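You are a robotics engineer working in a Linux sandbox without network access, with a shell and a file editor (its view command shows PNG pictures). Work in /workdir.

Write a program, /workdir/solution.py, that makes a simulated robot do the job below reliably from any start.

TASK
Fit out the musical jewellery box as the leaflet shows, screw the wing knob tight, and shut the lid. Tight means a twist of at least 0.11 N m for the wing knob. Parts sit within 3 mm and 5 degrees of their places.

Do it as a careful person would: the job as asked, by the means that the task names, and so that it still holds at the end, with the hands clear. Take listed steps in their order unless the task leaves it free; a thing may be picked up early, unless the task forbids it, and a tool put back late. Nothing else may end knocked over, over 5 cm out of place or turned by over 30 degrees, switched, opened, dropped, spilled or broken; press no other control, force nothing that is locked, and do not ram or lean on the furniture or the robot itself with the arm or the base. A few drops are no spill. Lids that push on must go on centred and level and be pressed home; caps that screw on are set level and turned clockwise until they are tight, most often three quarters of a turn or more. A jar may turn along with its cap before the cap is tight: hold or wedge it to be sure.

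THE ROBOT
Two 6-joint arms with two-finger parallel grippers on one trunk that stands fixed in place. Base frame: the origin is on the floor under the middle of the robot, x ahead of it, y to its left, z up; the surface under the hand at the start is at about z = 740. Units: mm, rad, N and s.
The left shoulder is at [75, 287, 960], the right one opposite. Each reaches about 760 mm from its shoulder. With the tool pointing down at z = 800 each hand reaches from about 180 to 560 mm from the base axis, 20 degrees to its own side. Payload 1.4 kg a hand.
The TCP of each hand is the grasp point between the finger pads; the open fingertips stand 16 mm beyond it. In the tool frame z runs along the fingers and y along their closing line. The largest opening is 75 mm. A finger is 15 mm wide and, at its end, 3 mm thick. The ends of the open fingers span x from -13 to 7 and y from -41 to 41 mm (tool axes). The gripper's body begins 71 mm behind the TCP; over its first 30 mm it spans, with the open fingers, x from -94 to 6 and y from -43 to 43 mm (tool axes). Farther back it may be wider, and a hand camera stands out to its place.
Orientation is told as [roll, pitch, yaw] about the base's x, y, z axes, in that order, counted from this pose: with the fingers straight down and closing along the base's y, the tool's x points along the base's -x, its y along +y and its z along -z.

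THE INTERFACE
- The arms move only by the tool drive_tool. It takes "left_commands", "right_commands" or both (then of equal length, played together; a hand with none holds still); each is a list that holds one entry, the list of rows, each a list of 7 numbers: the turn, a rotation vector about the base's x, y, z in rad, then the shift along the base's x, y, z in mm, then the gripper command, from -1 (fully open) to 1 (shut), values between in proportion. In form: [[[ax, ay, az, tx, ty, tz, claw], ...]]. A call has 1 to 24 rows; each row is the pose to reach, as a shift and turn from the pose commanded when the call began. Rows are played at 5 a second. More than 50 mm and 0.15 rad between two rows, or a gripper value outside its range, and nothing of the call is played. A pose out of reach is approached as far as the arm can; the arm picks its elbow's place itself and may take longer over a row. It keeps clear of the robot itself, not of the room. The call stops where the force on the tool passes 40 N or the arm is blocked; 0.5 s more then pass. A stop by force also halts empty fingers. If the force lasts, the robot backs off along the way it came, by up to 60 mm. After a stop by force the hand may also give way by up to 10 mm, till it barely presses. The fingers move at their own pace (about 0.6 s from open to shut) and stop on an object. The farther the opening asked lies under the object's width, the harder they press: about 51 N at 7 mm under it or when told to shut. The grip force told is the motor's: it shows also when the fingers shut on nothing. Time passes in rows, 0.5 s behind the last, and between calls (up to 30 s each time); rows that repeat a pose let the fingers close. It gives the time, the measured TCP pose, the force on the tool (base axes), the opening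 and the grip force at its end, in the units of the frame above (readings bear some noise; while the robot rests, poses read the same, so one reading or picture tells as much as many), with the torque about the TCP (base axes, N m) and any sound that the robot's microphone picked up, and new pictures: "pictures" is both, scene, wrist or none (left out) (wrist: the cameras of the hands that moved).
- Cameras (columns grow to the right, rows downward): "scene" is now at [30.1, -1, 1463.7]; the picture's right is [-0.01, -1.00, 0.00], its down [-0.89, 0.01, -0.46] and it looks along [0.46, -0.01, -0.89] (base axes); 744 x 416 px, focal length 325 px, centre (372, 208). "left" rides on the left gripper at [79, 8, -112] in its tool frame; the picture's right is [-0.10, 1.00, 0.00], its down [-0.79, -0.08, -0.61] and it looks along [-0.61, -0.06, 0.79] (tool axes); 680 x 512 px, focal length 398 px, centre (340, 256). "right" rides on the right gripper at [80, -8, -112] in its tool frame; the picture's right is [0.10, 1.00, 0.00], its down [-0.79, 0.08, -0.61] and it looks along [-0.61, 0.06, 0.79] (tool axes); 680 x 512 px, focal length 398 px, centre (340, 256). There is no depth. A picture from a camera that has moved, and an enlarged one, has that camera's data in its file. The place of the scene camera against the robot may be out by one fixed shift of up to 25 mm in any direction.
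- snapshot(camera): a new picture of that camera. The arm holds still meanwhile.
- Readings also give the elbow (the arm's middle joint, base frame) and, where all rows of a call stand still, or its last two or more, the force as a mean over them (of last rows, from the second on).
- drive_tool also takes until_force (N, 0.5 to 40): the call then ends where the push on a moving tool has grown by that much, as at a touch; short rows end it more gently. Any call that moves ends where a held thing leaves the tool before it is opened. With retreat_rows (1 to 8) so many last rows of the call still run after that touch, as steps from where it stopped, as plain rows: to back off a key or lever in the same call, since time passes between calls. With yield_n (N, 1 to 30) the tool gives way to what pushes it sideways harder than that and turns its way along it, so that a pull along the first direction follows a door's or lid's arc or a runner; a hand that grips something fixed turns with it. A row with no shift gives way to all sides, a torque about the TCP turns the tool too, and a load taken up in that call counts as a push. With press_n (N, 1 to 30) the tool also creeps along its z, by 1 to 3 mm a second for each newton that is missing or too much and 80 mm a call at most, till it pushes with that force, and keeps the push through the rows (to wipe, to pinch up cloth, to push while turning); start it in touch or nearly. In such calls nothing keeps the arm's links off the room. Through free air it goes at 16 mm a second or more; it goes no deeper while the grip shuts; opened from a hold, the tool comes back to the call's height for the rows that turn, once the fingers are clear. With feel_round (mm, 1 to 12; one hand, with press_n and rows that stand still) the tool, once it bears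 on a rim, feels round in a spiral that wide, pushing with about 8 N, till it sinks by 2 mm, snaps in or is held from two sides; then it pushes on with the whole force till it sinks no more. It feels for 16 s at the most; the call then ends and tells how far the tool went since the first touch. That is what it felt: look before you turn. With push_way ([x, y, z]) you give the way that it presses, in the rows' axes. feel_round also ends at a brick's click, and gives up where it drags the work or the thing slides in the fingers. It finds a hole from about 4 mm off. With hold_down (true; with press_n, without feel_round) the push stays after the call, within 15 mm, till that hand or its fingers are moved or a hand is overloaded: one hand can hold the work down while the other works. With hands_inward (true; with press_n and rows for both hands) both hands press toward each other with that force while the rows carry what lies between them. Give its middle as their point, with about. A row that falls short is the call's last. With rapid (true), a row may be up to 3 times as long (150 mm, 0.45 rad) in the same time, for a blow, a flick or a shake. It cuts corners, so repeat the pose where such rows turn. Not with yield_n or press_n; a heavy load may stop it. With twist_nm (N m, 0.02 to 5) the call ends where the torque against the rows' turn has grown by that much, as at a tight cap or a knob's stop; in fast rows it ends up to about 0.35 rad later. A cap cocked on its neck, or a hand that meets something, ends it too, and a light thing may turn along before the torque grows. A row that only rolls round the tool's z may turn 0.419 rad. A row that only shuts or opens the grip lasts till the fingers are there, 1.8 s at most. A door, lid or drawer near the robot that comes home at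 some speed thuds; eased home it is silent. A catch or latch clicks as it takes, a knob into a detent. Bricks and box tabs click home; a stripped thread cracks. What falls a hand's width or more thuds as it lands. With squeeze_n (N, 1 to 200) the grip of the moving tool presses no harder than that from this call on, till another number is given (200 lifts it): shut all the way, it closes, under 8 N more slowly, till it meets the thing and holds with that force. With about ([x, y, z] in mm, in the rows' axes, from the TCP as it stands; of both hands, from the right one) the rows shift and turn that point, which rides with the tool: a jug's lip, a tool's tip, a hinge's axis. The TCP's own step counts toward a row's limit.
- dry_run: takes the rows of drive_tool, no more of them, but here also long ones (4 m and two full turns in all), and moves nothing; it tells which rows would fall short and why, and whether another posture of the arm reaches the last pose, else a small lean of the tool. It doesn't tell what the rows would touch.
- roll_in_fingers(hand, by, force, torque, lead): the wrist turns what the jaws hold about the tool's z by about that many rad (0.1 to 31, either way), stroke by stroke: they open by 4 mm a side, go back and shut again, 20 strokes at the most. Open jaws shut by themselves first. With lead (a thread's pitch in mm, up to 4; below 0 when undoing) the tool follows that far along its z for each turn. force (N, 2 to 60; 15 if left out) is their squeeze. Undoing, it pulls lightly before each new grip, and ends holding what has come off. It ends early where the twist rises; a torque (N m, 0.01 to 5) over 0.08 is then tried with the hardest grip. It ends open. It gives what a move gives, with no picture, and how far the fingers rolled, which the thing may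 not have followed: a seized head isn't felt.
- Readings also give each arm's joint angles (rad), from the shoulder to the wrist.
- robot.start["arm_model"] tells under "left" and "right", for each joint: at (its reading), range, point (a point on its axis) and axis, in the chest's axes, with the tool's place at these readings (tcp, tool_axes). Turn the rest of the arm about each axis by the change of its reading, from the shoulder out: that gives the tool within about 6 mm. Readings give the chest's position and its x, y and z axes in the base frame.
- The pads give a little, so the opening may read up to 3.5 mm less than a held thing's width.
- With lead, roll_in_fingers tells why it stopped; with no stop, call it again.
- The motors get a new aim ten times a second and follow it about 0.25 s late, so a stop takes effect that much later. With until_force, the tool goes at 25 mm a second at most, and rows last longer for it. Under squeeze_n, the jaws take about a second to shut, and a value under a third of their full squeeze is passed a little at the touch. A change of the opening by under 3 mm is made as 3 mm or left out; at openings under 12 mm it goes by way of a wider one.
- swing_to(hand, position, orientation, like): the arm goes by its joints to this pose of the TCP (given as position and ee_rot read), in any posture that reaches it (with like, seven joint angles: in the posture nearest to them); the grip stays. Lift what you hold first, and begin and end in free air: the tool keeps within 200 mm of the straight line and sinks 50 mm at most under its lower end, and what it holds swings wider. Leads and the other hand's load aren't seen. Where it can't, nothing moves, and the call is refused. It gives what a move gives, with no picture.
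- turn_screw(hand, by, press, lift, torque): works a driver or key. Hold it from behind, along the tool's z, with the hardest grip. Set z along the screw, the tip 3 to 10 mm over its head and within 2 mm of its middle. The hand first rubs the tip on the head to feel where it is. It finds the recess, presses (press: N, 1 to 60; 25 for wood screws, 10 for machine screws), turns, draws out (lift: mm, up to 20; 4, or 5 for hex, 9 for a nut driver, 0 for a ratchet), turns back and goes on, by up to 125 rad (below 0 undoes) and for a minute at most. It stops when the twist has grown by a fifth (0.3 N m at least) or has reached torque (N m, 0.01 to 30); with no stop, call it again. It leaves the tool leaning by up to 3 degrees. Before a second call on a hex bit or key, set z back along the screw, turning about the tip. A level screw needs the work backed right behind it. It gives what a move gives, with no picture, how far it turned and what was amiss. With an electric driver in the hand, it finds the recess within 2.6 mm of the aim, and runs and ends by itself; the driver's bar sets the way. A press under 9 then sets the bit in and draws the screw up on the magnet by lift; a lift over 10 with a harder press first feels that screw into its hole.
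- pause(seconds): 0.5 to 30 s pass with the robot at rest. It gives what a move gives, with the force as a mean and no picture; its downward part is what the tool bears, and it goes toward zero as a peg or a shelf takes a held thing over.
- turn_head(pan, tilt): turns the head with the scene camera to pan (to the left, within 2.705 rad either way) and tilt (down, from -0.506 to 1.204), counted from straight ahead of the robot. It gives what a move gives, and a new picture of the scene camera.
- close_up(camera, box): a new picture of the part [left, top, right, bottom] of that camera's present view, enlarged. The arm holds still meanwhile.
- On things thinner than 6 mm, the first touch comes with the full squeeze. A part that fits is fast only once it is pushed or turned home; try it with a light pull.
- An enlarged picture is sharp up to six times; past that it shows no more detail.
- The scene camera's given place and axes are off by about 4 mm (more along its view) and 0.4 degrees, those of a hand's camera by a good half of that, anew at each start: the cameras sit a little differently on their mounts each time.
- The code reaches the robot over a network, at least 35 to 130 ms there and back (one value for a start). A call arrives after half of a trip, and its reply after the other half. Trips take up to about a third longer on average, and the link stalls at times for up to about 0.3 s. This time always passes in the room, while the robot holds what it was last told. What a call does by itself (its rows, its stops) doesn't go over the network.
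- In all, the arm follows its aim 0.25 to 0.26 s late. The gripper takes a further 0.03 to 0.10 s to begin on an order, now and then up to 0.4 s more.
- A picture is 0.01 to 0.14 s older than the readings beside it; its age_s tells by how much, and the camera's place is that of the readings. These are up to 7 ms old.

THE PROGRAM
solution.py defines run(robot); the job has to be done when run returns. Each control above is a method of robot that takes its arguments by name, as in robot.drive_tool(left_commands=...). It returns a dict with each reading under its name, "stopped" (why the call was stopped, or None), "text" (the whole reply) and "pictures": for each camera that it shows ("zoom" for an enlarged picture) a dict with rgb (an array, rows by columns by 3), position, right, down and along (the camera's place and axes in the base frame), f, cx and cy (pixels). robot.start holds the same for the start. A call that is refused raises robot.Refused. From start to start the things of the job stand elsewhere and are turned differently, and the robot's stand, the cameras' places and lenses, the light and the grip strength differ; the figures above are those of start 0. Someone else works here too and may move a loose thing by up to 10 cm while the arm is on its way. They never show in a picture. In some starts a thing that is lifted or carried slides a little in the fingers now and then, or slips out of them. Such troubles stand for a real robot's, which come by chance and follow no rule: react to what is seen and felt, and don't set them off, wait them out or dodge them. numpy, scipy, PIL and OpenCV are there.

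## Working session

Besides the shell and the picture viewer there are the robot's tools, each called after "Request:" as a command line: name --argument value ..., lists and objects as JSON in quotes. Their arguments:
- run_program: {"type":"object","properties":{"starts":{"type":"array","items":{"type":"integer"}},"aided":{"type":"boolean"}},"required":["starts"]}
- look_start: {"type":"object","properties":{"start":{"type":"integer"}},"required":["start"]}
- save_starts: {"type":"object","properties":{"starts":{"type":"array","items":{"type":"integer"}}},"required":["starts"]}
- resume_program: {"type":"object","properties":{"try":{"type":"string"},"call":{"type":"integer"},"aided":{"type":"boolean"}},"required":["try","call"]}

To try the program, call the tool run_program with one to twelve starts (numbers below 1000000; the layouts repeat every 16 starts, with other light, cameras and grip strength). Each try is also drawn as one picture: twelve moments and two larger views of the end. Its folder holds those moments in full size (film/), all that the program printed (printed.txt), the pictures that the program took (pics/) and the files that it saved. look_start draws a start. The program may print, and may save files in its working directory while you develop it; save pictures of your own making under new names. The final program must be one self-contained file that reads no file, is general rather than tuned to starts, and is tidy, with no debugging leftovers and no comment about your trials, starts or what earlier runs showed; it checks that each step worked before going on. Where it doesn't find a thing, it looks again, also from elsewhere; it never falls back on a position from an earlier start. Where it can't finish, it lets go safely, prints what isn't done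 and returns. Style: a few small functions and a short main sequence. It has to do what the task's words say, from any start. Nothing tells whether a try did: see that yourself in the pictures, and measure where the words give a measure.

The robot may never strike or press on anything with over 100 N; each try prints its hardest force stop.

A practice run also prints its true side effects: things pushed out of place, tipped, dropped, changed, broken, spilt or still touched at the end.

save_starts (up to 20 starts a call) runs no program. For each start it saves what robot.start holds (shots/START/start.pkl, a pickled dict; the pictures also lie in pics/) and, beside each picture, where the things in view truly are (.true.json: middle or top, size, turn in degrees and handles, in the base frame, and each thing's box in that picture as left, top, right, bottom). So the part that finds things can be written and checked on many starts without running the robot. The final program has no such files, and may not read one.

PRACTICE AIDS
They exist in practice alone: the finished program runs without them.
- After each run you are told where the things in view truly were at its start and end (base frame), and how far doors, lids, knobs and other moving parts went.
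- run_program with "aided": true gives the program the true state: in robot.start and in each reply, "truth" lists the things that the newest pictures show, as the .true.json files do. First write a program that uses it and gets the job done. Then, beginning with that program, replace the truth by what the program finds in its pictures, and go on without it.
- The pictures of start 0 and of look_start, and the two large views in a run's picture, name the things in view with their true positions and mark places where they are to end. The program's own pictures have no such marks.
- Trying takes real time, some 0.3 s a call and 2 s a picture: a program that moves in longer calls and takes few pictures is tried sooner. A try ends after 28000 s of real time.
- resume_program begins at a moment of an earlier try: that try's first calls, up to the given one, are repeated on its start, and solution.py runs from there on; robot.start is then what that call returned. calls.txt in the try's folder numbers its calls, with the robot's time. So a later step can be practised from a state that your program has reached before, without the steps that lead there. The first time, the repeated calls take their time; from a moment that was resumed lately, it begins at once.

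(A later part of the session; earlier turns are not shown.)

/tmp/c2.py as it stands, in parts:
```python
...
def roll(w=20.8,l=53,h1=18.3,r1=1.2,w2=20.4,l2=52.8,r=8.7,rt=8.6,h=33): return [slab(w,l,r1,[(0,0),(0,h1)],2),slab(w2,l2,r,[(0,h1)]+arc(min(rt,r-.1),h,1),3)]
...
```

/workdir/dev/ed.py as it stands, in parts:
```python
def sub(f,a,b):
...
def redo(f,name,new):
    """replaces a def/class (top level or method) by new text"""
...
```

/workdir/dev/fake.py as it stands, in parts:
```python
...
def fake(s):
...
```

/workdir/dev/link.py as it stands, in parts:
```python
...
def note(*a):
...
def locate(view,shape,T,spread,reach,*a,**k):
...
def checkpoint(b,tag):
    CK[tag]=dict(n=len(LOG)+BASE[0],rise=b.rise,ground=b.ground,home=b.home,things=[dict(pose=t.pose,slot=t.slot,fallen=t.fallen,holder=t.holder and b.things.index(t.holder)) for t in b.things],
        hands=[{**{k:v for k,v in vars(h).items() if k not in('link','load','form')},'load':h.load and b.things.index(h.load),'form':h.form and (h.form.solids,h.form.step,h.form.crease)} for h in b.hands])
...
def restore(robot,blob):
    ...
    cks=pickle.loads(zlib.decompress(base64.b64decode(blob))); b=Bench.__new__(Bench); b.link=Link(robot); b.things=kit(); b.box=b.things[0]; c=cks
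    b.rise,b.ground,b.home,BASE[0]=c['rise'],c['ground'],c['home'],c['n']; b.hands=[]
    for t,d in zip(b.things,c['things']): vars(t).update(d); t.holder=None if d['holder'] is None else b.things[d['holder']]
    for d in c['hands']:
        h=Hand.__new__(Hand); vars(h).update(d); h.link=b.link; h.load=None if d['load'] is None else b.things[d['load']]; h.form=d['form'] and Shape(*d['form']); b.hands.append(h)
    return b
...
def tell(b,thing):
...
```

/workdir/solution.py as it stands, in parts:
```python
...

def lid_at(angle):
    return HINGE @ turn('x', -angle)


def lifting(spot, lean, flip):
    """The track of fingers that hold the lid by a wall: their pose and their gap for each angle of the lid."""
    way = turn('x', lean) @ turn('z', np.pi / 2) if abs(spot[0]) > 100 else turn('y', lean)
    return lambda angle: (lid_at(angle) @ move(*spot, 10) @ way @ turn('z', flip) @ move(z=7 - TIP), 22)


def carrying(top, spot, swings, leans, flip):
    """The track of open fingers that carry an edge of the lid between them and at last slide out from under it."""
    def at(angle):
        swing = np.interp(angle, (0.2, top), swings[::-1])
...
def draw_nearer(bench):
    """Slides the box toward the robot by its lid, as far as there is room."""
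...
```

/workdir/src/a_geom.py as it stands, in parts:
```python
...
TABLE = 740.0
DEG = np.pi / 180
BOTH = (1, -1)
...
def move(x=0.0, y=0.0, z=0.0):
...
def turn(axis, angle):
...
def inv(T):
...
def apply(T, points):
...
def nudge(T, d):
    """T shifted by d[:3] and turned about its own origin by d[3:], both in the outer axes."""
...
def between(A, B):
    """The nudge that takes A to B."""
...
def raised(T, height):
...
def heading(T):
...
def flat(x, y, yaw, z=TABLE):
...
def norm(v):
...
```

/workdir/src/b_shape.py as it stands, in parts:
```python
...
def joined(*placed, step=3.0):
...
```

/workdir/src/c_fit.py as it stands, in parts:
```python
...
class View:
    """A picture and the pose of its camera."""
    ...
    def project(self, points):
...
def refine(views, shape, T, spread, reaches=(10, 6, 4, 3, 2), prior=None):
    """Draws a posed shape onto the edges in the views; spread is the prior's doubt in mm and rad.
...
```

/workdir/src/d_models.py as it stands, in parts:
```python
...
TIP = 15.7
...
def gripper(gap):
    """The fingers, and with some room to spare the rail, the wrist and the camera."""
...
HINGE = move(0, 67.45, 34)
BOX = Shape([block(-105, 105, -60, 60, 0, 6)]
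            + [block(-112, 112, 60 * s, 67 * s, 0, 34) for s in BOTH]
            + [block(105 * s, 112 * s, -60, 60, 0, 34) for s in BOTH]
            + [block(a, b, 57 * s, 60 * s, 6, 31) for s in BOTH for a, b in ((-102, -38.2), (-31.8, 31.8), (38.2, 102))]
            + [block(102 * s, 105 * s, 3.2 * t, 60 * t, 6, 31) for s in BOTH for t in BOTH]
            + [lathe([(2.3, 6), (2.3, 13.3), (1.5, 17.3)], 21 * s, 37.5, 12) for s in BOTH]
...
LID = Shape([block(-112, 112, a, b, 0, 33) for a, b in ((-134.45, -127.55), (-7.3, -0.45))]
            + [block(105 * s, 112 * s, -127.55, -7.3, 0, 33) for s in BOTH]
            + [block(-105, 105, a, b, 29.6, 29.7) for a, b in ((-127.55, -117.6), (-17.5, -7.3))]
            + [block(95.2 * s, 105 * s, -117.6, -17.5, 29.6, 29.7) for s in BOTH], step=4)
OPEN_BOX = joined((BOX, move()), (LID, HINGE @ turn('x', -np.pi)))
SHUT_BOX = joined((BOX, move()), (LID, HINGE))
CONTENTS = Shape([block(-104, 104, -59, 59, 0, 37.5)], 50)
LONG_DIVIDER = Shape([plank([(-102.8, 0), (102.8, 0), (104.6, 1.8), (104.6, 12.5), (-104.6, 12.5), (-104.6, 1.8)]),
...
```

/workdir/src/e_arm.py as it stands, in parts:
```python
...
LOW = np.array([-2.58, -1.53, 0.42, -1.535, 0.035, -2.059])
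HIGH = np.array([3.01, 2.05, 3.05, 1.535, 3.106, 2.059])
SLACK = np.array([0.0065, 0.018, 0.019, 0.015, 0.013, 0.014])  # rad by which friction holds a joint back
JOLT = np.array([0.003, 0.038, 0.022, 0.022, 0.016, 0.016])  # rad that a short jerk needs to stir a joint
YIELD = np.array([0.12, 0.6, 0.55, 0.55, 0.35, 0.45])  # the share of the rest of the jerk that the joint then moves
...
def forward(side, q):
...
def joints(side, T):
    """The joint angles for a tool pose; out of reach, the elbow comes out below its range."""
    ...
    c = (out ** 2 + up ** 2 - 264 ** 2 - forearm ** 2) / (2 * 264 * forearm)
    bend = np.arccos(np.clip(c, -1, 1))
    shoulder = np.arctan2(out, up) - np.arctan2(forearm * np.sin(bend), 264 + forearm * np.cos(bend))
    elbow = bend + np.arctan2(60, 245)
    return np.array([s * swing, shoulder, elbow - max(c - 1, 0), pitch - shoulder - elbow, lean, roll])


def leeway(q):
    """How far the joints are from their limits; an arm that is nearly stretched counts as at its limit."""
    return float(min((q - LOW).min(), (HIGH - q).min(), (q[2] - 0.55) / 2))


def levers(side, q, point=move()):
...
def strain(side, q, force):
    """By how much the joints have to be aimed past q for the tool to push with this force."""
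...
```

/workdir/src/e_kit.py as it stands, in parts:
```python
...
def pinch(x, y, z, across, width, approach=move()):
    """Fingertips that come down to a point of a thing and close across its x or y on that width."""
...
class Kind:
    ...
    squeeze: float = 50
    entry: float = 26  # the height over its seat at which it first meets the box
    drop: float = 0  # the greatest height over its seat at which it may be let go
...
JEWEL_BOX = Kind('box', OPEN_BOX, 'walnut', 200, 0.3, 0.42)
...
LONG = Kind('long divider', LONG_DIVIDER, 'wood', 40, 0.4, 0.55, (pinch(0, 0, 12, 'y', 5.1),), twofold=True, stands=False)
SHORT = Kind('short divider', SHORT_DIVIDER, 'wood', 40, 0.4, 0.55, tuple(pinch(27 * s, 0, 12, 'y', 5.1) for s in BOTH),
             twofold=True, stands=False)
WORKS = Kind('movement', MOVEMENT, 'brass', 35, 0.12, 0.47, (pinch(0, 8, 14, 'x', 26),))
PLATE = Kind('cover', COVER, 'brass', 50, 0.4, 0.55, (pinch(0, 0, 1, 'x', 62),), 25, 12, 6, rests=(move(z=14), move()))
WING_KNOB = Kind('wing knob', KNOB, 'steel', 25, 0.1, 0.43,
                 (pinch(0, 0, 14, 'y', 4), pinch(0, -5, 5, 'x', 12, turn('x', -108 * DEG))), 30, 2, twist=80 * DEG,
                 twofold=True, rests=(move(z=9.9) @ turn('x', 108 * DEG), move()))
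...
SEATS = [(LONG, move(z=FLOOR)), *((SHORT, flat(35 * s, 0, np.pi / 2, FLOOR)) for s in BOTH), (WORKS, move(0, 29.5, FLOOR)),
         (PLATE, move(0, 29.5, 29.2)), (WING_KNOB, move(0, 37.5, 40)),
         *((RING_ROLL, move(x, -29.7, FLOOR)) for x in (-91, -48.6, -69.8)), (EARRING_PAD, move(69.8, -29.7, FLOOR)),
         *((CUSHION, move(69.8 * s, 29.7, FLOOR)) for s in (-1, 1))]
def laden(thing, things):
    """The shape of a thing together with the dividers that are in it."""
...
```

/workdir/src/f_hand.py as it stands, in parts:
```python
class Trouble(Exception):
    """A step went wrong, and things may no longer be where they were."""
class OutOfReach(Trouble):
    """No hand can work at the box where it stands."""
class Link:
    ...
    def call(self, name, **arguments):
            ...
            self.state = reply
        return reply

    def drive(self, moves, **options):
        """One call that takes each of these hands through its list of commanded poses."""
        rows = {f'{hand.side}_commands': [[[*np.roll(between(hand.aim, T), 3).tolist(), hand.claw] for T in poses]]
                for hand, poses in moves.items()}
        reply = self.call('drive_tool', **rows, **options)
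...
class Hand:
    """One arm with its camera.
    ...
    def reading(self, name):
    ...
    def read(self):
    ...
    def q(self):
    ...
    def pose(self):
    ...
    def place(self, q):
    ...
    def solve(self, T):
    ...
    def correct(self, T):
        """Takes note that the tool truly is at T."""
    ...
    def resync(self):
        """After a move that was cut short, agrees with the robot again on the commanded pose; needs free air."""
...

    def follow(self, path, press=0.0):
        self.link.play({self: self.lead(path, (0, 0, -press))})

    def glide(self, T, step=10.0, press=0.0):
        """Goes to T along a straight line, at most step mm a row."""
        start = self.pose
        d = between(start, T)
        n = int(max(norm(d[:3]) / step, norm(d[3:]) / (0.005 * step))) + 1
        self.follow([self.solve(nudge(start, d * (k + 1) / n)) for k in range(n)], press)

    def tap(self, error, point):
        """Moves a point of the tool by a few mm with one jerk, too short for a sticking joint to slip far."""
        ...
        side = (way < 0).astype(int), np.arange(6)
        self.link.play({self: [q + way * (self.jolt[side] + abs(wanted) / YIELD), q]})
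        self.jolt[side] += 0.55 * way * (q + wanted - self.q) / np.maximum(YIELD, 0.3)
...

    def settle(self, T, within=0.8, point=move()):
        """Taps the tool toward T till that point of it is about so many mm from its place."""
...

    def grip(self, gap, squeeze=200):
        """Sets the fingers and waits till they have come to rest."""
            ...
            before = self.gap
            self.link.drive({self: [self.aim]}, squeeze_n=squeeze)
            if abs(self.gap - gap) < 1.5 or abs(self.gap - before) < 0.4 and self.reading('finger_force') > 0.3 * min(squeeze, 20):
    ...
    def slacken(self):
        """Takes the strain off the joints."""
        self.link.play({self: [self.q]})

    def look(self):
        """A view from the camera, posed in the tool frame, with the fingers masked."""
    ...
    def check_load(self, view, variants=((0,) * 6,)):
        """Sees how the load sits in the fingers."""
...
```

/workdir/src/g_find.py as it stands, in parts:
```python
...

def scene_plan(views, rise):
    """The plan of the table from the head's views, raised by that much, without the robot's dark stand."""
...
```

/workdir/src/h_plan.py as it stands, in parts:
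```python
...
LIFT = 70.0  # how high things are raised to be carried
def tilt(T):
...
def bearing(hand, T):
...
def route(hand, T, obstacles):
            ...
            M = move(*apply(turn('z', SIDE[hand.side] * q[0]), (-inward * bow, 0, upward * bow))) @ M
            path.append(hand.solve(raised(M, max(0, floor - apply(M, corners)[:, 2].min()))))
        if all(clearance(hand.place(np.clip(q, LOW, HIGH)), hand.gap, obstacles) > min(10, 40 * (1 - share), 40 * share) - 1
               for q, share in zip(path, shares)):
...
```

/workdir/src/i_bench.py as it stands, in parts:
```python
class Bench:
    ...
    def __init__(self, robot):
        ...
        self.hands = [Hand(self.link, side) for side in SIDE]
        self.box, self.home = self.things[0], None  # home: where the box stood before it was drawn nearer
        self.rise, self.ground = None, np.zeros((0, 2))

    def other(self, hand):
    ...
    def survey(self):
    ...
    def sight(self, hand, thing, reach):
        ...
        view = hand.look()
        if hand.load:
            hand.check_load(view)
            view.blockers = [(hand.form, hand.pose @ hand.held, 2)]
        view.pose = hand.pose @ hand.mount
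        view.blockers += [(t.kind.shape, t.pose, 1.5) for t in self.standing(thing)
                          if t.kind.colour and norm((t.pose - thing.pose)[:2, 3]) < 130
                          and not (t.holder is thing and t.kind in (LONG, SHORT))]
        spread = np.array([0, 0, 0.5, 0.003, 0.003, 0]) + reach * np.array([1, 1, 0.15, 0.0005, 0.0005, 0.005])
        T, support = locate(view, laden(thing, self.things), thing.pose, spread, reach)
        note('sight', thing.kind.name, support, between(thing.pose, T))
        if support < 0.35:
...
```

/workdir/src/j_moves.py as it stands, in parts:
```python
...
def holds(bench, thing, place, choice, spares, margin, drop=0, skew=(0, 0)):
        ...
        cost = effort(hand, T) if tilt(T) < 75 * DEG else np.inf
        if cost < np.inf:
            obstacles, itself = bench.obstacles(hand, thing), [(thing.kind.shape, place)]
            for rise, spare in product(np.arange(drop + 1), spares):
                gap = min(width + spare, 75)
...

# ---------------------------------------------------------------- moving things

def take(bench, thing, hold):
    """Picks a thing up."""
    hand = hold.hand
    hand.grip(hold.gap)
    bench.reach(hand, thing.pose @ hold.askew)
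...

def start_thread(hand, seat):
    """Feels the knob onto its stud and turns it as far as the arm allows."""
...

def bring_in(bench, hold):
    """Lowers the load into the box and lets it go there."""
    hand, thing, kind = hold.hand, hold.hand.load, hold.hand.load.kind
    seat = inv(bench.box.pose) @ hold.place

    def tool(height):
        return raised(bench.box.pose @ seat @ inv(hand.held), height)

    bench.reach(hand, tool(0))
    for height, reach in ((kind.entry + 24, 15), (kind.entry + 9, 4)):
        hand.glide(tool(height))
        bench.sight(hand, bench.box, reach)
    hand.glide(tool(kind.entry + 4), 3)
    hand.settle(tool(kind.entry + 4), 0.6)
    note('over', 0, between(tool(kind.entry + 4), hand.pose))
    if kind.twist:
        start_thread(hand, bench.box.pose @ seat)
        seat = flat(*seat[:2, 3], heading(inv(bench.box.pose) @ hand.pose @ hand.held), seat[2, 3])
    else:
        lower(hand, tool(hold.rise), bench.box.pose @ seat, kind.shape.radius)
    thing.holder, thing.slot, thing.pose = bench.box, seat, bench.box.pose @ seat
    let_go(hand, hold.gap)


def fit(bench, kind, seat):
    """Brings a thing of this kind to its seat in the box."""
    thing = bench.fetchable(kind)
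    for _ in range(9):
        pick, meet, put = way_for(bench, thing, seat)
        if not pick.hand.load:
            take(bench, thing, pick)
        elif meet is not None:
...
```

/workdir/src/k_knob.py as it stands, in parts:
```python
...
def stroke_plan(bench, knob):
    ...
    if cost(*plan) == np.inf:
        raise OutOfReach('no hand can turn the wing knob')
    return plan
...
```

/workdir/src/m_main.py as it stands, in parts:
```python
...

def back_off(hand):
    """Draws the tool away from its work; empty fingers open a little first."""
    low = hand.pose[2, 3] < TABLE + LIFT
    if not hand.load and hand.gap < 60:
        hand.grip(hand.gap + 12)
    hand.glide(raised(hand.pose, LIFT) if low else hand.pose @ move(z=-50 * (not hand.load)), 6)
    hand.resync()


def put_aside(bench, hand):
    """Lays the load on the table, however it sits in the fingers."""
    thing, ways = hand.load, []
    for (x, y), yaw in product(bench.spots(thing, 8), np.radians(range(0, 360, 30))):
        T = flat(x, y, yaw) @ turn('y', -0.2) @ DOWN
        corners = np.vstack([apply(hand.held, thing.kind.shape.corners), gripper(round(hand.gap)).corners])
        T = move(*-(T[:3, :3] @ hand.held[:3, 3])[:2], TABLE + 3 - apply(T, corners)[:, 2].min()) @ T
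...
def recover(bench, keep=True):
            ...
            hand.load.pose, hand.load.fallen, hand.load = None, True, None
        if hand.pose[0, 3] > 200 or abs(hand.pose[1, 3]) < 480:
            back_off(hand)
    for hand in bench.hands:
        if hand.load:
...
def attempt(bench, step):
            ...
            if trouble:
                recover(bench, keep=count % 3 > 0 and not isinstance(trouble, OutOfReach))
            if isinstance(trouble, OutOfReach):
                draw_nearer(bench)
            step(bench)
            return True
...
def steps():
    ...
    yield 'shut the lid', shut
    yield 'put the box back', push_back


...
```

```bash
cd /workdir && cp -r src old/src_$(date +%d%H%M) && cat > /tmp/e.py <<'EOF'
exec(open('/workdir/dev/ed.py').read())
redo('f_hand.py','drive','')
redo('f_hand.py','play','')
s=open('src/f_hand.py').read()
import re
s=s.replace("        return reply\n\n\n\n\nclass Hand","        return reply\n\n\nclass Hand")
open('src/f_hand.py','w').write(s)
redo('f_hand.py','lead','''
    def drive(self, poses, **options):
        """One call that takes the tool through these commanded poses."""
        rows = [[*np.roll(between(self.aim, T), 3).tolist(), self.claw] for T in poses]
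        reply = self.link.call('drive_tool', **{f'{self.side}_commands': [rows]}, **options)
        fault = reply['stopped'] or next((reply[key] for key in reply if 'out of reach' in key), None)
        self.aim, self.in_step = (self.read, False) if fault else (poses[-1], self.in_step)
        if fault and (self.load or 'left the tool' not in str(fault)):
            raise Trouble(f'a move was cut short: {fault}')

    def play(self, aims):
        """Takes the arm through these aims for its joints."""
        poses = [forward(self.side, np.clip(q, LOW + 0.005, HIGH - 0.005)) for q in aims]
        while poses:
            d = between(self.aim, poses[0])
            rows = [self.aim]
            while poses and len(rows) < 25:
                d = between(rows[-1], poses[0])
                n = int(max(norm(d[:3]) / 48, norm(d[3:]) / 0.145)) + 1
                rows.append(nudge(rows[-1], d / n) if n > 1 else poses.pop(0))
            self.drive(rows[1:])
'''.replace("            d = between(self.aim, poses[0])\n",""))
redo('f_hand.py','follow','''
    def follow(self, path, press=0.0):
        """Follows a path of joint angles, aiming ahead by what friction holds back, and to press down with so many N."""
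        path = np.array(path)
        if (path < LOW - 0.04).any() or (path > HIGH + 0.04).any():
            raise Trouble(f'the {self.side} hand does not reach there')
        ahead = path[np.minimum(np.arange(len(path)) + 2, len(path) - 1)] - np.vstack([self.q, path[:-1]])
        aims = path + 0.85 * SLACK * np.clip(ahead / 0.002, -1, 1) + [strain(self.side, q, (0, 0, -press)) for q in path]
        self.play([*aims, aims[-1]])
''')
sub('f_hand.py',"self.link.play({self: [q + way * (self.jolt[side] + abs(wanted) / YIELD), q]})","self.play([q + way * (self.jolt[side] + abs(wanted) / YIELD), q])")
sub('f_hand.py',"self.link.drive({self: [self.aim]}, squeeze_n=squeeze)","self.drive([self.aim], squeeze_n=squeeze)")
sub('f_hand.py',"self.link.play({self: [self.q]})","self.play([self.q])")
sub('f_hand.py',"def settle(self, T, within=0.8, point=move()):","def settle(self, T, within, point=move(z=TIP)):")
sub('f_hand.py',"    def grip(self, gap","""    def sink(self, T, point):
        \"\"\"Taps the tool down toward T till it is there or caught; gives the height that is left.\"\"\"
        heights, jolt = [], self.jolt.copy()
        while True:
            error = between(self.pose @ point, T @ point)
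            heights.append(-error[2])
            if heights[-1] < 1.3 or len(heights) > 3 and heights[-4] - heights[-1] < 1:
                self.jolt = jolt
                return heights[-1]
            error[2] = -np.clip(heights[-1], 2, 3.5)
            self.tap(error, point)

    def grip(self, gap""")
sub('h_plan.py',"            path.append(hand.solve(raised(M, max(0, floor - apply(M, corners)[:, 2].min()))))\n        if all(clearance(hand.place(np.clip(q, LOW, HIGH)), hand.gap",
 "            path.append(np.clip(hand.solve(raised(M, max(0, floor - apply(M, corners)[:, 2].min()))), LOW, HIGH))\n        if all(clearance(hand.place(q), hand.gap")
# out of reach: the arm points at the goal, with the elbow at its limit
sub('e_arm.py',"""    bend = np.arccos(np.clip(c, -1, 1))
""","""    bend = np.arccos(np.clip(c, -1, STRETCHED))
""")
sub('e_arm.py',"elbow - max(c - 1, 0)","elbow - 3 * max(c - STRETCHED, 0)")
sub('e_arm.py',"SLACK =","STRETCHED = np.cos(LOW[2] - np.arctan2(60, 245))  # the cosine of the elbow's least bend\nSLACK =")
sub('e_kit.py',"(pinch(0, 0, 14, 'y', 4), pinch(0, -5, 5, 'x', 12, turn('x', -108 * DEG))), 30, 2,","(pinch(0, 0, 15.5, 'y', 4), pinch(0, -5, 3, 'x', 12, turn('x', -108 * DEG))), 30, 2,")
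sub('e_kit.py',"entry: float = 26","entry: float = 28")
sub('e_kit.py',"(pinch(0, 8, 14, 'x', 26),))","(pinch(0, 8, 14, 'x', 26),), entry=11)")
sub('j_moves.py',"""            obstacles, itself = bench.obstacles(hand, thing), [(thing.kind.shape, place)]
""","""            obstacles, itself = bench.obstacles(hand, thing), [] if hand.load else [(thing.kind.shape, place)]
""")
sub('j_moves.py',"        if cost < np.inf:\n            obstacles, itself = bench.obstacles(hand, thing), [] if hand.load else [(thing.kind.shape, place)]\n",
"""        itself = [] if hand.load else [(thing.kind.shape, place)]
        if cost < np.inf and clearance(raised(place @ grasp, LIFT), width + 3, [(s, raised(M, LIFT)) for s, M in itself]) > 0.5:
            obstacles = bench.obstacles(hand, thing)
""")
redo('j_moves.py','lower','''
def thread_on(hand, seat):
    """Sets the knob on its stud and turns it as far as the arm allows; turns it back unless it has taken."""
    def aim(angle, aside=0.0):
        return hand.solve(raised(seat, -1) @ turn('z', -angle) @ move(y=aside) @ inv(hand.held))

    left = hand.sink(raised(seat @ inv(hand.held), -3), hand.held)
    angles = list(takewhile(lambda angle: leeway(aim(angle)) > 0.03, np.radians(range(0, 151, 6))))
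    hand.follow([aim(angle) for angle in angles], 3)
    note('thread', left - 3, hand.reading('contact_force'), between(seat, hand.pose @ hand.held))
    ends = []
    for start, end in pairwise((0, 7, -7, 0)):
        hand.follow([aim(angles[-1], aside) for aside in np.linspace(start, end, 6)[1:]], 1)
        ends.append((hand.pose @ hand.held)[:3, 3])
    note('probe', norm(ends[0] - ends[1]), [(e - seat[:3, 3]).round(1) for e in ends])
    if norm(ends[0] - ends[1]) < 7:
        return True
    hand.follow([aim(angle) for angle in angles[::-1]], -1)
    return False
''')
redo('j_moves.py','start_thread','''
def lower(hand, T, size):
    """Lowers the tool to T; where its load catches on a rim, eases off and tries a little aside."""
    point, level = hand.held @ move(z=size), hand.load.kind.entry + 1
    for aside in SEARCH:
        M = move(*aside) @ T
        hand.settle(raised(M, level + 1.5), 0.6, hand.held)
        before = between(raised(T, level + 1.5) @ hand.held, hand.pose @ hand.held)
        level = hand.sink(M, hand.held)
        note('peck', before, level, between(T @ hand.held, hand.pose @ hand.held))
        if level < 2.5:
            return
    raise Trouble(f'the {hand.load.kind.name} does not go in')
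'''.replace("def lower(hand, T, size)","def lower(hand, T, level)").replace("    point, level = hand.held @ move(z=size), hand.load.kind.entry + 1\n",""))
redo('j_moves.py','bring_in','''
def bring_in(bench, hold):
    """Lowers the load into the box and lets it go there."""
    hand, thing, kind = hold.hand, hold.hand.load, hold.hand.load.kind
    seat = inv(bench.box.pose) @ hold.place

    def tool(height):
        return raised(bench.box.pose @ seat @ inv(hand.held), height)

    bench.reach(hand, tool(0))
    for height, reach in ((max(kind.entry + 24, 42), 15), (kind.entry + 9, 4)):
        hand.glide(tool(height))
        bench.sight(hand, bench.box, reach)
    hand.glide(tool(kind.entry + 4), 3)
    if kind.twist:
        for aside in SEARCH:
            hand.settle(move(*aside) @ tool(kind.entry + 2.5), 0.5, hand.held)
            if thread_on(hand, move(*aside) @ bench.box.pose @ seat):
                break
            hand.glide(tool(kind.entry + 6), 3)
            bench.sight(hand, bench.box, 4)
        else:
            raise Trouble(f'the {kind.name} does not take on its stud')
        seat = flat(*seat[:2, 3], heading(inv(bench.box.pose) @ hand.pose @ hand.held), seat[2, 3])
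    else:
        lower(hand, tool(hold.rise), kind.entry + 1 - hold.rise)
        bench.sight(hand, bench.box, 3)
        note('release', between(bench.box.pose @ seat, hand.pose @ hand.held))
    thing.holder, thing.slot, thing.pose = bench.box, seat, bench.box.pose @ seat
    let_go(hand, hold.gap)
''')
sub('j_moves.py',"# ---------------------------------------------------------------- moving things\n","""# ---------------------------------------------------------------- moving things

SEARCH = [radius * np.array([np.cos(2.4 * k), np.sin(2.4 * k)])
          for k, radius in enumerate((0, 0, 0.9, 0.9, 1.1, 1.2, 1.4, 1.6, 1.8, 2, 2.2))]

""")
sub('i_bench.py',"""        spread = np.array([0, 0, 0.5, 0.003, 0.003, 0]) + reach * np.array([1, 1, 0.15, 0.0005, 0.0005, 0.005])
        T, support = locate(view, laden(thing, self.things), thing.pose, spread, reach)
""","""        T, support = thing.pose, 0
        for doubt in (reach, reach + 15):
            if support < 0.55:
                spread = np.array([0, 0, 0.5, 0.003, 0.003, 0]) + doubt * np.array([1, 1, 0.15, 0.0005, 0.0005, 0.005])
                T, support = max((T, support + 0.04), locate(view, laden(thing, self.things), thing.pose, spread, doubt),
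                                 key=lambda fit: fit[1])
""".replace("support + 0.04","support"))
EOF
python3 /tmp/e.py; sed -n 1,30p src/f_hand.py; grep -n "link.play\|link.drive\|\.lead(" src/*.py dev/link.py
```

```text
class Trouble(Exception):
    """A step went wrong, and things may no longer be where they were."""


class OutOfReach(Trouble):
    """No hand can work at the box where it stands."""


class Link:
    """The robot, with its latest readings."""

    def __init__(self, robot):
        self.robot, self.state = robot, robot.start

    def call(self, name, **arguments):
        try:
            reply = getattr(self.robot, name)(**arguments)
        except self.robot.Refused as refusal:
            raise Trouble(f'{name} was refused: {refusal}')
        if 'left_position' in reply:
            self.state = reply
        return reply


class Hand:
    """One arm with its camera.

    The joints stick and give, so they are aimed past their goals. The tool lies off its readings; what
```

```bash
cd /workdir && cat > src/l_lid.py <<'EOF'


# ---------------------------------------------------------------- the lid

BALANCE = 73 * DEG  # the lid falls shut from below this angle and open from above it
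OVERLAP = 25  # how far the fingers that carry the lid reach past its edge


def lid_at(angle):
    return HINGE @ turn('x', -angle)


def lifting(top, spot, leans, flip):
    """The pose and the gap, for each angle of the lid, of fingers that hold it by a wall; a side wall may turn in them."""
    def at(angle):
        lean = np.interp(angle, (top, np.pi), leans[::-1])
        way = turn('x', lean) @ turn('z', np.pi / 2) if abs(spot[0]) > 100 else turn('y', lean)
        return lid_at(angle) @ move(*spot, 9) @ way @ turn('z', flip) @ move(z=8 - TIP), 22
    return at


def carrying(top, spot, swings, leans, flip):
    """The same for open fingers that carry an edge of the lid between them and at last slide out from under it."""
    def at(angle):
        swing, lean = (np.interp(angle, (0.2, top), ends[::-1]) for ends in (swings, leans))
        resting = np.clip((BALANCE - angle) / (12 * DEG), 0, 1)
        gap = 75 if resting == 1 else min(75, (33 + 2 * OVERLAP * abs(np.sin(lean))) / np.cos(lean) + 16)
        inset = 1 / max(np.sin(swing) / (112 - abs(spot[0])), np.cos(swing) / (134.45 + spot[1]))
        edge = (move(*spot, 16.5 * (1 - resting)) @ turn('z', np.sign(spot[0]) * swing)
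                @ move(y=-inset) @ turn('x', -np.pi / 2 - lean))
        overlap = min(OVERLAP, (16 - spot[1]) * angle - 3)
        return lid_at(angle) @ edge @ move(0, -resting * gap / 2, overlap - TIP) @ turn('z', flip), gap
    return at


def lift_tracks(top):
    leans = np.radians(range(-70, 51, 15))
    grips = [(spot, ends) for spot in product((-108.5, 108.5), (-55, -75, -100)) for ends in product(leans, repeat=2)
             if ends[0] >= ends[1]]
    grips += [((x, -131), (lean, lean)) for x, lean in product((-88, -45, 0, 45, 88), leans)]
    return [(40 / -spot[1] + (ends[0] - ends[1]) / 4, lifting(top, spot, ends, flip))
            for (spot, ends), flip in product(grips, (0, np.pi))]


def fork_tracks(top):
    edges = [((x * s, -y), swings) for s in BOTH
             for x, y, choice in ((96, 118.5, (0, 22, 45, 68, 90)), (96, 85, (55, 80, 105)), (45, 118.5, (0, 22, 45)))
             for swings in product(np.radians(choice), repeat=2) if abs(swings[0] - swings[1]) < 50 * DEG]
    return [(100 / -spot[1] + abs(swings[0] - swings[1]) + abs(leans[0]) + leans[1] + 0.7 * (np.cos(flip) * spot[0] < 0),
             carrying(top, spot, swings, leans, flip))
            for (spot, swings), leans, flip in product(edges, np.radians([*product((-25, 0, 20), (28, 42))]), (0, np.pi))]


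def workable(bench, tracks, angles, top):
    """For each hand, the handiest few tracks that keep clear of everything at these angles of the lid."""
    def poses(track):
        return [box @ track(angle)[0] for angle in angles] + [box @ track(top)[0] @ move(z=-60)]

    def clear(hand, track):
        things = bench.obstacles(hand, bench.box)
        return all(clearance(box @ T, gap, things[:2]) > 8 and clearance(box @ T, gap, things + [(BOX, box)]) > 0.5
                   and clearance(box @ T, gap + 8, [(LID, box @ lid_at(angle))]) > 2
                   for angle in angles for T, gap in [track(angle)])

    box, found = bench.box.pose, []
    tracks = [(extra, track, poses(track)) for extra, track in tracks]
    for hand in bench.hands:
        rated = [(extra + (0.2 / max(min(leeway(hand.solve(T)) for T in path), 0.01)) ** 2, hand, track)
                 for extra, track, path in tracks]
        found += islice((way for way in sorted(rated, key=lambda way: way[0]) if way[0] < 12 and clear(*way[1:])), 20)
    return found


def lid_plan(bench):
    """How one hand raises the lid and the other takes it over: the angle for that, and each hand with its track."""
    box, plans = bench.box.pose, []
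    for top in np.radians((55, 98, 120, 140)):
        lifts = workable(bench, lift_tracks(top), np.linspace(np.pi, top, 4), top)
        forks = workable(bench, fork_tracks(top), np.linspace(top, 0.04, 4), top) if lifts else []
        for (a, lifter, lift), (b, carrier, fork) in sorted(product(lifts, forks), key=lambda pair: pair[0][0] + pair[1][0]):
            if lifter is not carrier and all(
                    apart(lifter, box @ lift(top)[0] @ move(z=-back), carrier, box @ fork(top)[0] @ move(z=-out))
                    for back, out in ((0, 0), (0, 60), (60, 0))):
                plans.append((a + b + 2 * top, top, lifter, lift, carrier, fork))
                break
    note('lid plans', [(round(plan[0], 1), round(plan[1] / DEG)) for plan in plans])
    if not plans:
        raise Trouble('no hands can shut the lid')
    return min(plans, key=lambda plan: plan[0])[1:]


def fit_lid(bench, view, angles, spread, reach, variants=((0,) * 6,)):
    """The pose of the box, the support and the angle of the lid that fit a view best, from these first guesses."""
    view.blockers += [(CONTENTS, bench.box.pose, 0)]
    fits = [(*locate(view, with_lid(angle), bench.box.pose, spread, reach, variants), angle) for angle in angles]
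    for step in np.radians((4, 2, 1)):
        T, _, angle = max(fits, key=lambda fit: fit[1])
        fits += [(*refine([view], with_lid(near), T, spread, (6, 4, 3, 2, 2), bench.box.pose)[:2], near)
                 for near in np.clip((angle - step, angle + step), 0, np.pi)]
    return max(fits, key=lambda fit: fit[1])


def watch_lid(bench, *angles):
    """Sees from the head where the box stands; gives the angle of its lid, which is near one of these."""
    view = head_view(bench.link, apply(bench.box.pose, np.vstack([with_lid(angle).corners for angle in angles])))
    view.pose = raised(view.pose, bench.rise)
    view.blockers = [(gripper(round(hand.gap)), hand.pose, 8) for hand in bench.hands]
    T, support, angle = fit_lid(bench, view, angles, (20, 20, 1, 0.003, 0.003, 0.1), 35,
                                [(0, 0, 0, 0, 0, yaw) for yaw in (-0.1, 0, 0.1)])
    note('head lid', support, angle / DEG, between(bench.box.pose, T))
    if support < 0.35:
        raise Trouble('the lid is not to be seen')
    bench.place(bench.box, flat(*T[:2, 3], heading(T)))
    bench.box.kind = replace(JEWEL_BOX, shape=with_lid(angle))
    return angle


def sight_lid(bench, hand, angle, reach):
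    """Mends the hand's pose by a look at the box with its lid near that angle; false if the box isn't seen."""
    view, other = hand.look(), bench.other(hand)
    view.pose = hand.pose @ hand.mount
    view.blockers = [(gripper(round(other.gap)), other.pose, 0)]
    T, support, angle = fit_lid(bench, view, [angle], reach * np.array([0.8, 0.8, 0.8, 0.002, 0.002, 0.002]), reach)
    note('lid', support, angle / DEG, between(bench.box.pose, T))
    if support > 0.45:
        hand.correct(bench.box.pose @ inv(T) @ hand.pose)
    return support > 0.45


def swing_lid(bench, hand, track, start, end, step, lift):
    """Takes the hand along its track, bearing so many N of the lid's weight."""
    angles = np.linspace(start, end, int(abs(end - start) / step) + 2)[1:]
    hand.follow([hand.solve(bench.box.pose @ track(angle)[0]) for angle in angles], -lift)


def pinch_lid(bench, hand, track):
    """Takes the open lid by a wall."""
    T, gap = track(np.pi)
    hand.grip(gap)
    bench.reach(hand, bench.box.pose @ T)
    for height, reach in ((55, 25), (28, 5)):
        hand.glide(raised(bench.box.pose @ T, height))
        bench.sight(hand, bench.box, reach)
    hand.glide(bench.box.pose @ T, 5)
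    hand.settle(bench.box.pose @ T, 1.5)
    hand.slacken()
    hand.grip(0, 12)
    note('lid grip', hand.gap, hand.reading('finger_force'))
    if not 4.5 < hand.gap < 10:
        raise Trouble('the fingers missed the lid')


def fork_lid(bench, hand, track, angle):
    """Puts open fingers round the edge of the lid that the other hand holds up."""
    T = bench.box.pose @ track(angle - 6 * DEG * (angle < BALANCE - 10 * DEG))[0]
    hand.grip(75)
    bench.go(hand, T @ move(z=-60))
    hand.glide(T @ move(z=-48), 6)
    if not sight_lid(bench, hand, angle, 20):
        raise Trouble('the raised lid is not to be seen')
    hand.glide(T @ move(z=-35), 5)
    hand.glide(T, 5)
    hand.glide(bench.box.pose @ track(angle - DEG)[0], 4)
    hand.grip(track(angle)[1])


def lower_lid(bench, hand, track, top):
    stops = [top, *(angle for angle in np.radians((115, 100, 85, 70, 58, 42, 32, 22, 12)) if angle < top - 4 * DEG)]
    for start, end in pairwise(stops):
        hand.grip(track(start)[1])
        swing_lid(bench, hand, track, start, end, 2.5 * DEG, 1.0 * (end < BALANCE))
        if 35 * DEG < end < 45 * DEG:
            sight_lid(bench, hand, end, 8)
            tell(bench, None)
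    hand.settle(bench.box.pose @ track(stops[-1])[0], 1.5)
    tell(bench, None)
    for start, end in pairwise(np.radians((12, 8, 4, 0))):
        swing_lid(bench, hand, track, start, end, 0.6 * DEG, 1)
        tell(bench, None)
    hand.glide(hand.pose @ move(z=-30), 6)


def pass_lid_down(bench):
    """One hand raises the lid, and the other takes it over and lets it down."""
    top, lifter, lift, carrier, fork = lid_plan(bench)
    note('lid plan', top / DEG, lifter.side)
    pinch_lid(bench, lifter, lift)
    try:
        swing_lid(bench, lifter, lift, np.pi, top, 3 * DEG, 2.5)
        tell(bench, None)
        angle = watch_lid(bench, *top + np.radians((-8, 0, 8, 16)))
        if lifter.gap < 4.5 or abs(angle - top) > 20 * DEG:
            raise Trouble('the lid has slipped')
        fork_lid(bench, carrier, fork, angle)
    except Trouble:
        back_off(carrier)
        bench.park(carrier)
        if lifter.gap > 4.5:
            swing_lid(bench, lifter, lift, top, np.pi, 3 * DEG, 2.5)
        raise
    tell(bench, None)
    lifter.slacken()
    lifter.grip(24)
    lifter.glide(lifter.pose @ move(z=-60), 6)
    bench.park(lifter)
    lower_lid(bench, carrier, fork, angle)
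    bench.box.kind = replace(JEWEL_BOX, shape=with_lid(0))


def shut(bench):
    def angle():
        bench.park(*bench.hands)
        return watch_lid(bench, 0, 10 * DEG, np.pi)

    if bench.box.pose is None:
        bench.survey()
    if angle() > np.pi / 2:
        pass_lid_down(bench)
    if angle() > 2.5 * DEG:
        raise Trouble('the lid is not shut')
EOF
cat > /tmp/e.py <<'EOF'
exec(open('/workdir/dev/ed.py').read())
sub('l_lid.py',"""def lid_at(angle):
    return HINGE @ turn('x', -angle)


""","")
sub('d_models.py',"""OPEN_BOX = joined((BOX, move()), (LID, HINGE @ turn('x', -np.pi)))
SHUT_BOX = joined((BOX, move()), (LID, HINGE))
""","""

def lid_at(angle):
    return HINGE @ turn('x', -angle)


@cache
def with_lid(angle):
    return joined((BOX, move()), (LID, lid_at(angle)))


OPEN_BOX = with_lid(np.pi)
""")
sub('d_models.py',"29.6, 29.7) for a, b in","29.6, 33) for a, b in")
sub('d_models.py',"-117.6, -17.5, 29.6, 29.7)","-117.6, -17.5, 29.6, 33)")
sub('f_hand.py','''class OutOfReach(Trouble):
    """No hand can work at the box where it stands."""


''','')
sub('j_moves.py',"raise OutOfReach(","raise Trouble(")
sub('k_knob.py',"raise OutOfReach(","raise Trouble(")
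sub('m_main.py',""" and not isinstance(trouble, OutOfReach))
            if isinstance(trouble, OutOfReach):
                draw_nearer(bench)
""",")\n")
sub('m_main.py',"    yield 'put the box back', push_back\n","")
sub('i_bench.py',"""        self.box, self.home = self.things[0], None  # home: where the box stood before it was drawn nearer
        self.rise, self.ground = None, np.zeros((0, 2))
""","""        self.box, self.ground = self.things[0], np.zeros((0, 2))
        self.rise = None  # how much higher the head is than it is told to be
""")
sub('/workdir/dev/link.py',"home=b.home,","")
sub('/workdir/dev/link.py',"b.rise,b.ground,b.home,BASE[0]=c['rise'],c['ground'],c['home'],c['n']","b.rise,b.ground,BASE[0]=c['rise'],c['ground'],c['n']")
sub('/workdir/dev/link.py',"h=Hand.__new__(Hand); vars(h).update(d);","h=Hand.__new__(Hand); h.jolt=np.array([JOLT,JOLT]); vars(h).update(d);")
redo('e_arm.py','leeway','''
def leeway(q):
    """How far the joints are from their limits; a stretched arm and a wrist that is bent square count as at theirs."""
    return float(min((q - LOW).min(), (HIGH - q).min(), (q[2] - 0.55) / 2, (1.45 - abs(q[4] - np.pi / 2)) / 2))
''')
sub('g_find.py',"def scene_plan(views, rise):",'''def head_view(link, points):
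    """An enlarged view from the head that takes in these points."""
    whole = View(link.call('turn_head', pan=0, tilt=1.0)['pictures']['scene'])
    uv = whole.project(points)
    cell = min(1, ((np.ptp(uv, axis=0) + 40) / whole.size).max()) * whole.size
    corner = np.clip((uv.min(0) + uv.max(0) - cell) / 2, 0, whole.size - cell)
    return View(link.call('close_up', camera='scene', box=[*corner, *(corner + cell)])['pictures']['zoom'])


def scene_plan(views, rise):''')
redo('m_main.py','back_off','''
def back_off(hand):
    """Draws the tool away from its work; empty fingers open a little first."""
    if hand.pose[0, 3] < 200 and abs(hand.pose[1, 3]) > 480:
        return
    if not hand.load and hand.gap < 60:
        hand.grip(hand.gap + 12)
    T = hand.pose
    if not hand.load and (T[2, 3] > TABLE + LIFT or tilt(T) > 45 * DEG):
        T = T @ move(z=-45)
    T = raised(T, min(LIFT, max(TABLE + 120 - T[2, 3], 0)))
    ways = [move(*apply(turn('z', bearing(hand, T)), (-inward, 0, 0))) @ T for inward in (0, 15, -15, 35, -35, 70)]
    hand.glide(max(ways, key=lambda M: min(leeway(hand.solve(M)), 0)), 6)
    hand.resync()
''')
sub('m_main.py',"""        if hand.pose[0, 3] > 200 or abs(hand.pose[1, 3]) < 480:
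            back_off(hand)
""","        back_off(hand)\n")
sub('i_bench.py',"""        if hand.load:
            hand.check_load(view)
            view.blockers = [(hand.form, hand.pose @ hand.held, 2)]
        view.pose = hand.pose @ hand.mount
        view.blockers += [(t.kind.shape, t.pose, 1.5) for t in self.standing(thing)
                          if t.kind.colour and norm((t.pose - thing.pose)[:2, 3]) < 130
                          and not (t.holder is thing and t.kind in (LONG, SHORT))]
""","""        near = [t for t in self.standing() if t.kind.colour and norm((t.pose - thing.pose)[:2, 3]) < 130]
        if hand.load:
            view.blockers = [(t.kind.shape, inv(hand.pose) @ t.pose, -1) for t in near]
            hand.check_load(view)
            view.blockers = [(hand.form, hand.pose @ hand.held, 2)]
        view.pose = hand.pose @ hand.mount
        view.blockers += [(t.kind.shape, t.pose, 1.5) for t in near
                          if t is not thing and not (t.holder is thing and t.kind in (LONG, SHORT))]
""")
EOF
python3 /tmp/e.py; cat > dev/l.py <<'EOF'
exec(open('/workdir/dev/fake.py').read())
PL=[]
def note(*a):
    if a[0]=='lid plans': PL[:]=a[1]
def show(b,tag):
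    t0=time.time()
    try:
        top,A,la,B,fk=lid_plan(b); cv=lambda f:{k:(np.degrees(c.cell_contents).round().tolist() if k in('leans','swings','flip') else c.cell_contents) for k,c in zip(f.__code__.co_freevars,f.__closure__) if k not in('way','top')}
        print(tag,round(top/DEG),A.side,*cv(la).values(),round(tilt(la(np.pi)[0])/DEG),round(tilt(la(top)[0])/DEG),'%.2f'%min(leeway(A.solve(b.box.pose@la(a)[0])) for a in np.linspace(np.pi,top,20)),'|',B.side,*cv(fk).values(),'%.2f'%min(leeway(B.solve(b.box.pose@fk(a)[0])) for a in np.linspace(top,0.03,30)),[(float(a),b) for a,b in PL],'%.0fs'%(time.time()-t0),flush=True)
    except Trouble as t: print(tag,t,flush=True)
def filled(s):
    b=fake(s)
    for kind,seat in SEATS:
        th=[t for t in b.things if t.kind is kind and t.holder is not b.box][0]; th.slot=seat; th.holder=b.box; th.pose=b.box.pose@seat
    return b
if __name__=='__main__':
  for s in map(int,sys.argv[1:]): show(filled(s),s)
EOF
(python3 dev/l.py 0 1 2 3 4 5 6 7 > /tmp/l1 & python3 dev/l.py 8 9 10 11 12 13 14 15 > /tmp/l2; wait; cat /tmp/l1 /tmp/l2)
```

```text
0 98 right 0.0 [35.0, -10.0] (108.5, -100) 35 72 0.35 | left 180.0 [-25.0, 28.0] (-96, -118.5) [45.0, 45.0] 0.32 [(6.5, 98), (7.9, 120), (10.4, 140)] 7s
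1 98 right 0.0 [20.0, -25.0] (108.5, -75) 20 57 0.48 | left 180.0 [-25.0, 28.0] (-96, -118.5) [68.0, 68.0] 0.39 [(6.4, 98), (7.0, 120), (8.4, 140)] 12s
2 98 right 0.0 [35.0, -10.0] (108.5, -100) 35 72 0.37 | left 180.0 [-25.0, 42.0] (-96, -118.5) [45.0, 45.0] 0.43 [(6.5, 98), (8.0, 120), (11.8, 140)] 10s
3 98 right 0.0 [5.0, -25.0] (108.5, -75) 5 57 0.38 | left 180.0 [0.0, 28.0] (-96, -118.5) [68.0, 90.0] 0.22 [(7.1, 98), (7.3, 120), (8.0, 140)] 11s
4 98 left 0.0 [35.0, -25.0] (-108.5, -55) 35 57 0.22 | right 0.0 [-25.0, 28.0] (96, -118.5) [68.0, 45.0] 0.15 [(9.1, 98)] 5s
5 98 right 0.0 [20.0, -25.0] (108.5, -75) 20 57 0.48 | left 180.0 [0.0, 28.0] (-96, -118.5) [68.0, 90.0] 0.26 [(6.8, 98), (7.3, 120), (7.9, 140)] 14s
6 no hands can shut the lid
7 98 right 0.0 [35.0, -10.0] (108.5, -75) 35 72 0.42 | left 180.0 [-25.0, 42.0] (-96, -118.5) [22.0, 22.0] 0.42 [(6.6, 98), (8.2, 120), (12.4, 140)] 8s
8 98 left 0.0 [-25.0, -25.0] (-108.5, -75) 25 57 0.23 | right 180.0 [-25.0, 42.0] (96, -118.5) [45.0, 68.0] 0.23 [(8.6, 98), (8.7, 120)] 11s
9 98 right 0.0 [35.0, -25.0] (108.5, -75) 35 57 0.61 | left 180.0 [-25.0, 28.0] (-96, -118.5) [68.0, 68.0] 0.39 [(6.4, 98), (7.0, 120), (8.4, 140)] 15s
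10 98 right 0.0 [-10.0, -25.0] (108.5, -75) 10 57 0.32 | left 0.0 [0.0, 28.0] (-96, -118.5) [45.0, 68.0] 0.26 [(7.5, 98), (10.5, 120)] 11s
11 98 right 0.0 [35.0, -25.0] (108.5, -55) 35 57 0.33 | left 180.0 [-25.0, 28.0] (-96, -118.5) [68.0, 45.0] 0.24 [(7.7, 98), (16.5, 120)] 8s
12 98 right 0.0 [35.0, -10.0] (108.5, -100) 35 72 0.40 | left 180.0 [-25.0, 28.0] (-96, -118.5) [68.0, 45.0] 0.37 [(6.8, 98), (8.3, 120)] 9s
13 120 left 0.0 [35.0, -10.0] (-108.5, -100) 35 50 0.40 | right 180.0 [-25.0, 42.0] (96, -85) [55.0, 80.0] 0.20 [(9.5, 98), (9.5, 120), (11.3, 140)] 15s
14 98 right 0.0 [35.0, -10.0] (108.5, -75) 35 72 0.42 | left 180.0 [-25.0, 28.0] (-96, -118.5) [68.0, 68.0] 0.39 [(6.4, 98), (7.2, 120), (8.6, 140)] 8s
15 98 right 0.0 [35.0, -10.0] (108.5, -75) 35 72 0.29 | left 180.0 [-25.0, 28.0] (-96, -118.5) [68.0, 45.0] 0.33 [(7.2, 98), (9.0, 120)] 5s
```

```bash
cd /workdir && cat > /tmp/d.py <<'EOF'
__name__='x'
exec(open('/workdir/dev/l.py').read())
cv=lambda f:{k:(np.degrees(c.cell_contents).round().tolist() if k in('leans','swings','flip') else c.cell_contents) for k,c in zip(f.__code__.co_freevars,f.__closure__) if k not in('way','top')}
for s,tops in ((0,(55,)),(6,(55,98,120,140))):
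    b=filled(s)
    for top in np.radians(tops):
        L=workable(b,lift_tracks(top),np.linspace(np.pi,top,4),top); F=workable(b,fork_tracks(top),np.linspace(top,0.04,4),top)
        print(s,round(top/DEG))
        for nm,W in (('lift',L),('fork',F)):
            for h in b.hands:
                w=[x for x in W if x[1] is h]; print('  ',nm,h.side,len(w),[(round(x[0],1),*cv(x[2]).values()) for x in w[:2]])
for y in (-55,-75,-100):
  for flip in (0,np.pi):
    print(y,flip,[(l,round(clearance(raised(lifting(1,(108.5,y),np.radians((l,l)),flip)(1)[0],800),30,[(LID,raised(lid_at(1),800))]),1)) for l in range(-75,60,10)])
EOF
python3 /tmp/d.py
```

```text
Traceback (most recent call last):
  File "/tmp/d.py", line 2, in <module>
    exec(open('/workdir/dev/l.py').read())
    ~~~~^^^^^^^^^^^^^^^^^^^^^^^^^^^^^^^^^^
  File "<string>", line 1, in <module>
  File "<string>", line 1, in <module>
  File "<string>", line 2, in <module>
  File "/workdir/src/e_kit.py", line 29, in <module>
    @dataclass(eq=False)
     ~~~~~~~~~^^^^^^^^^^
AttributeError: 'NoneType' object has no attribute '__dict__'. Did you mean: '__dir__'?
```

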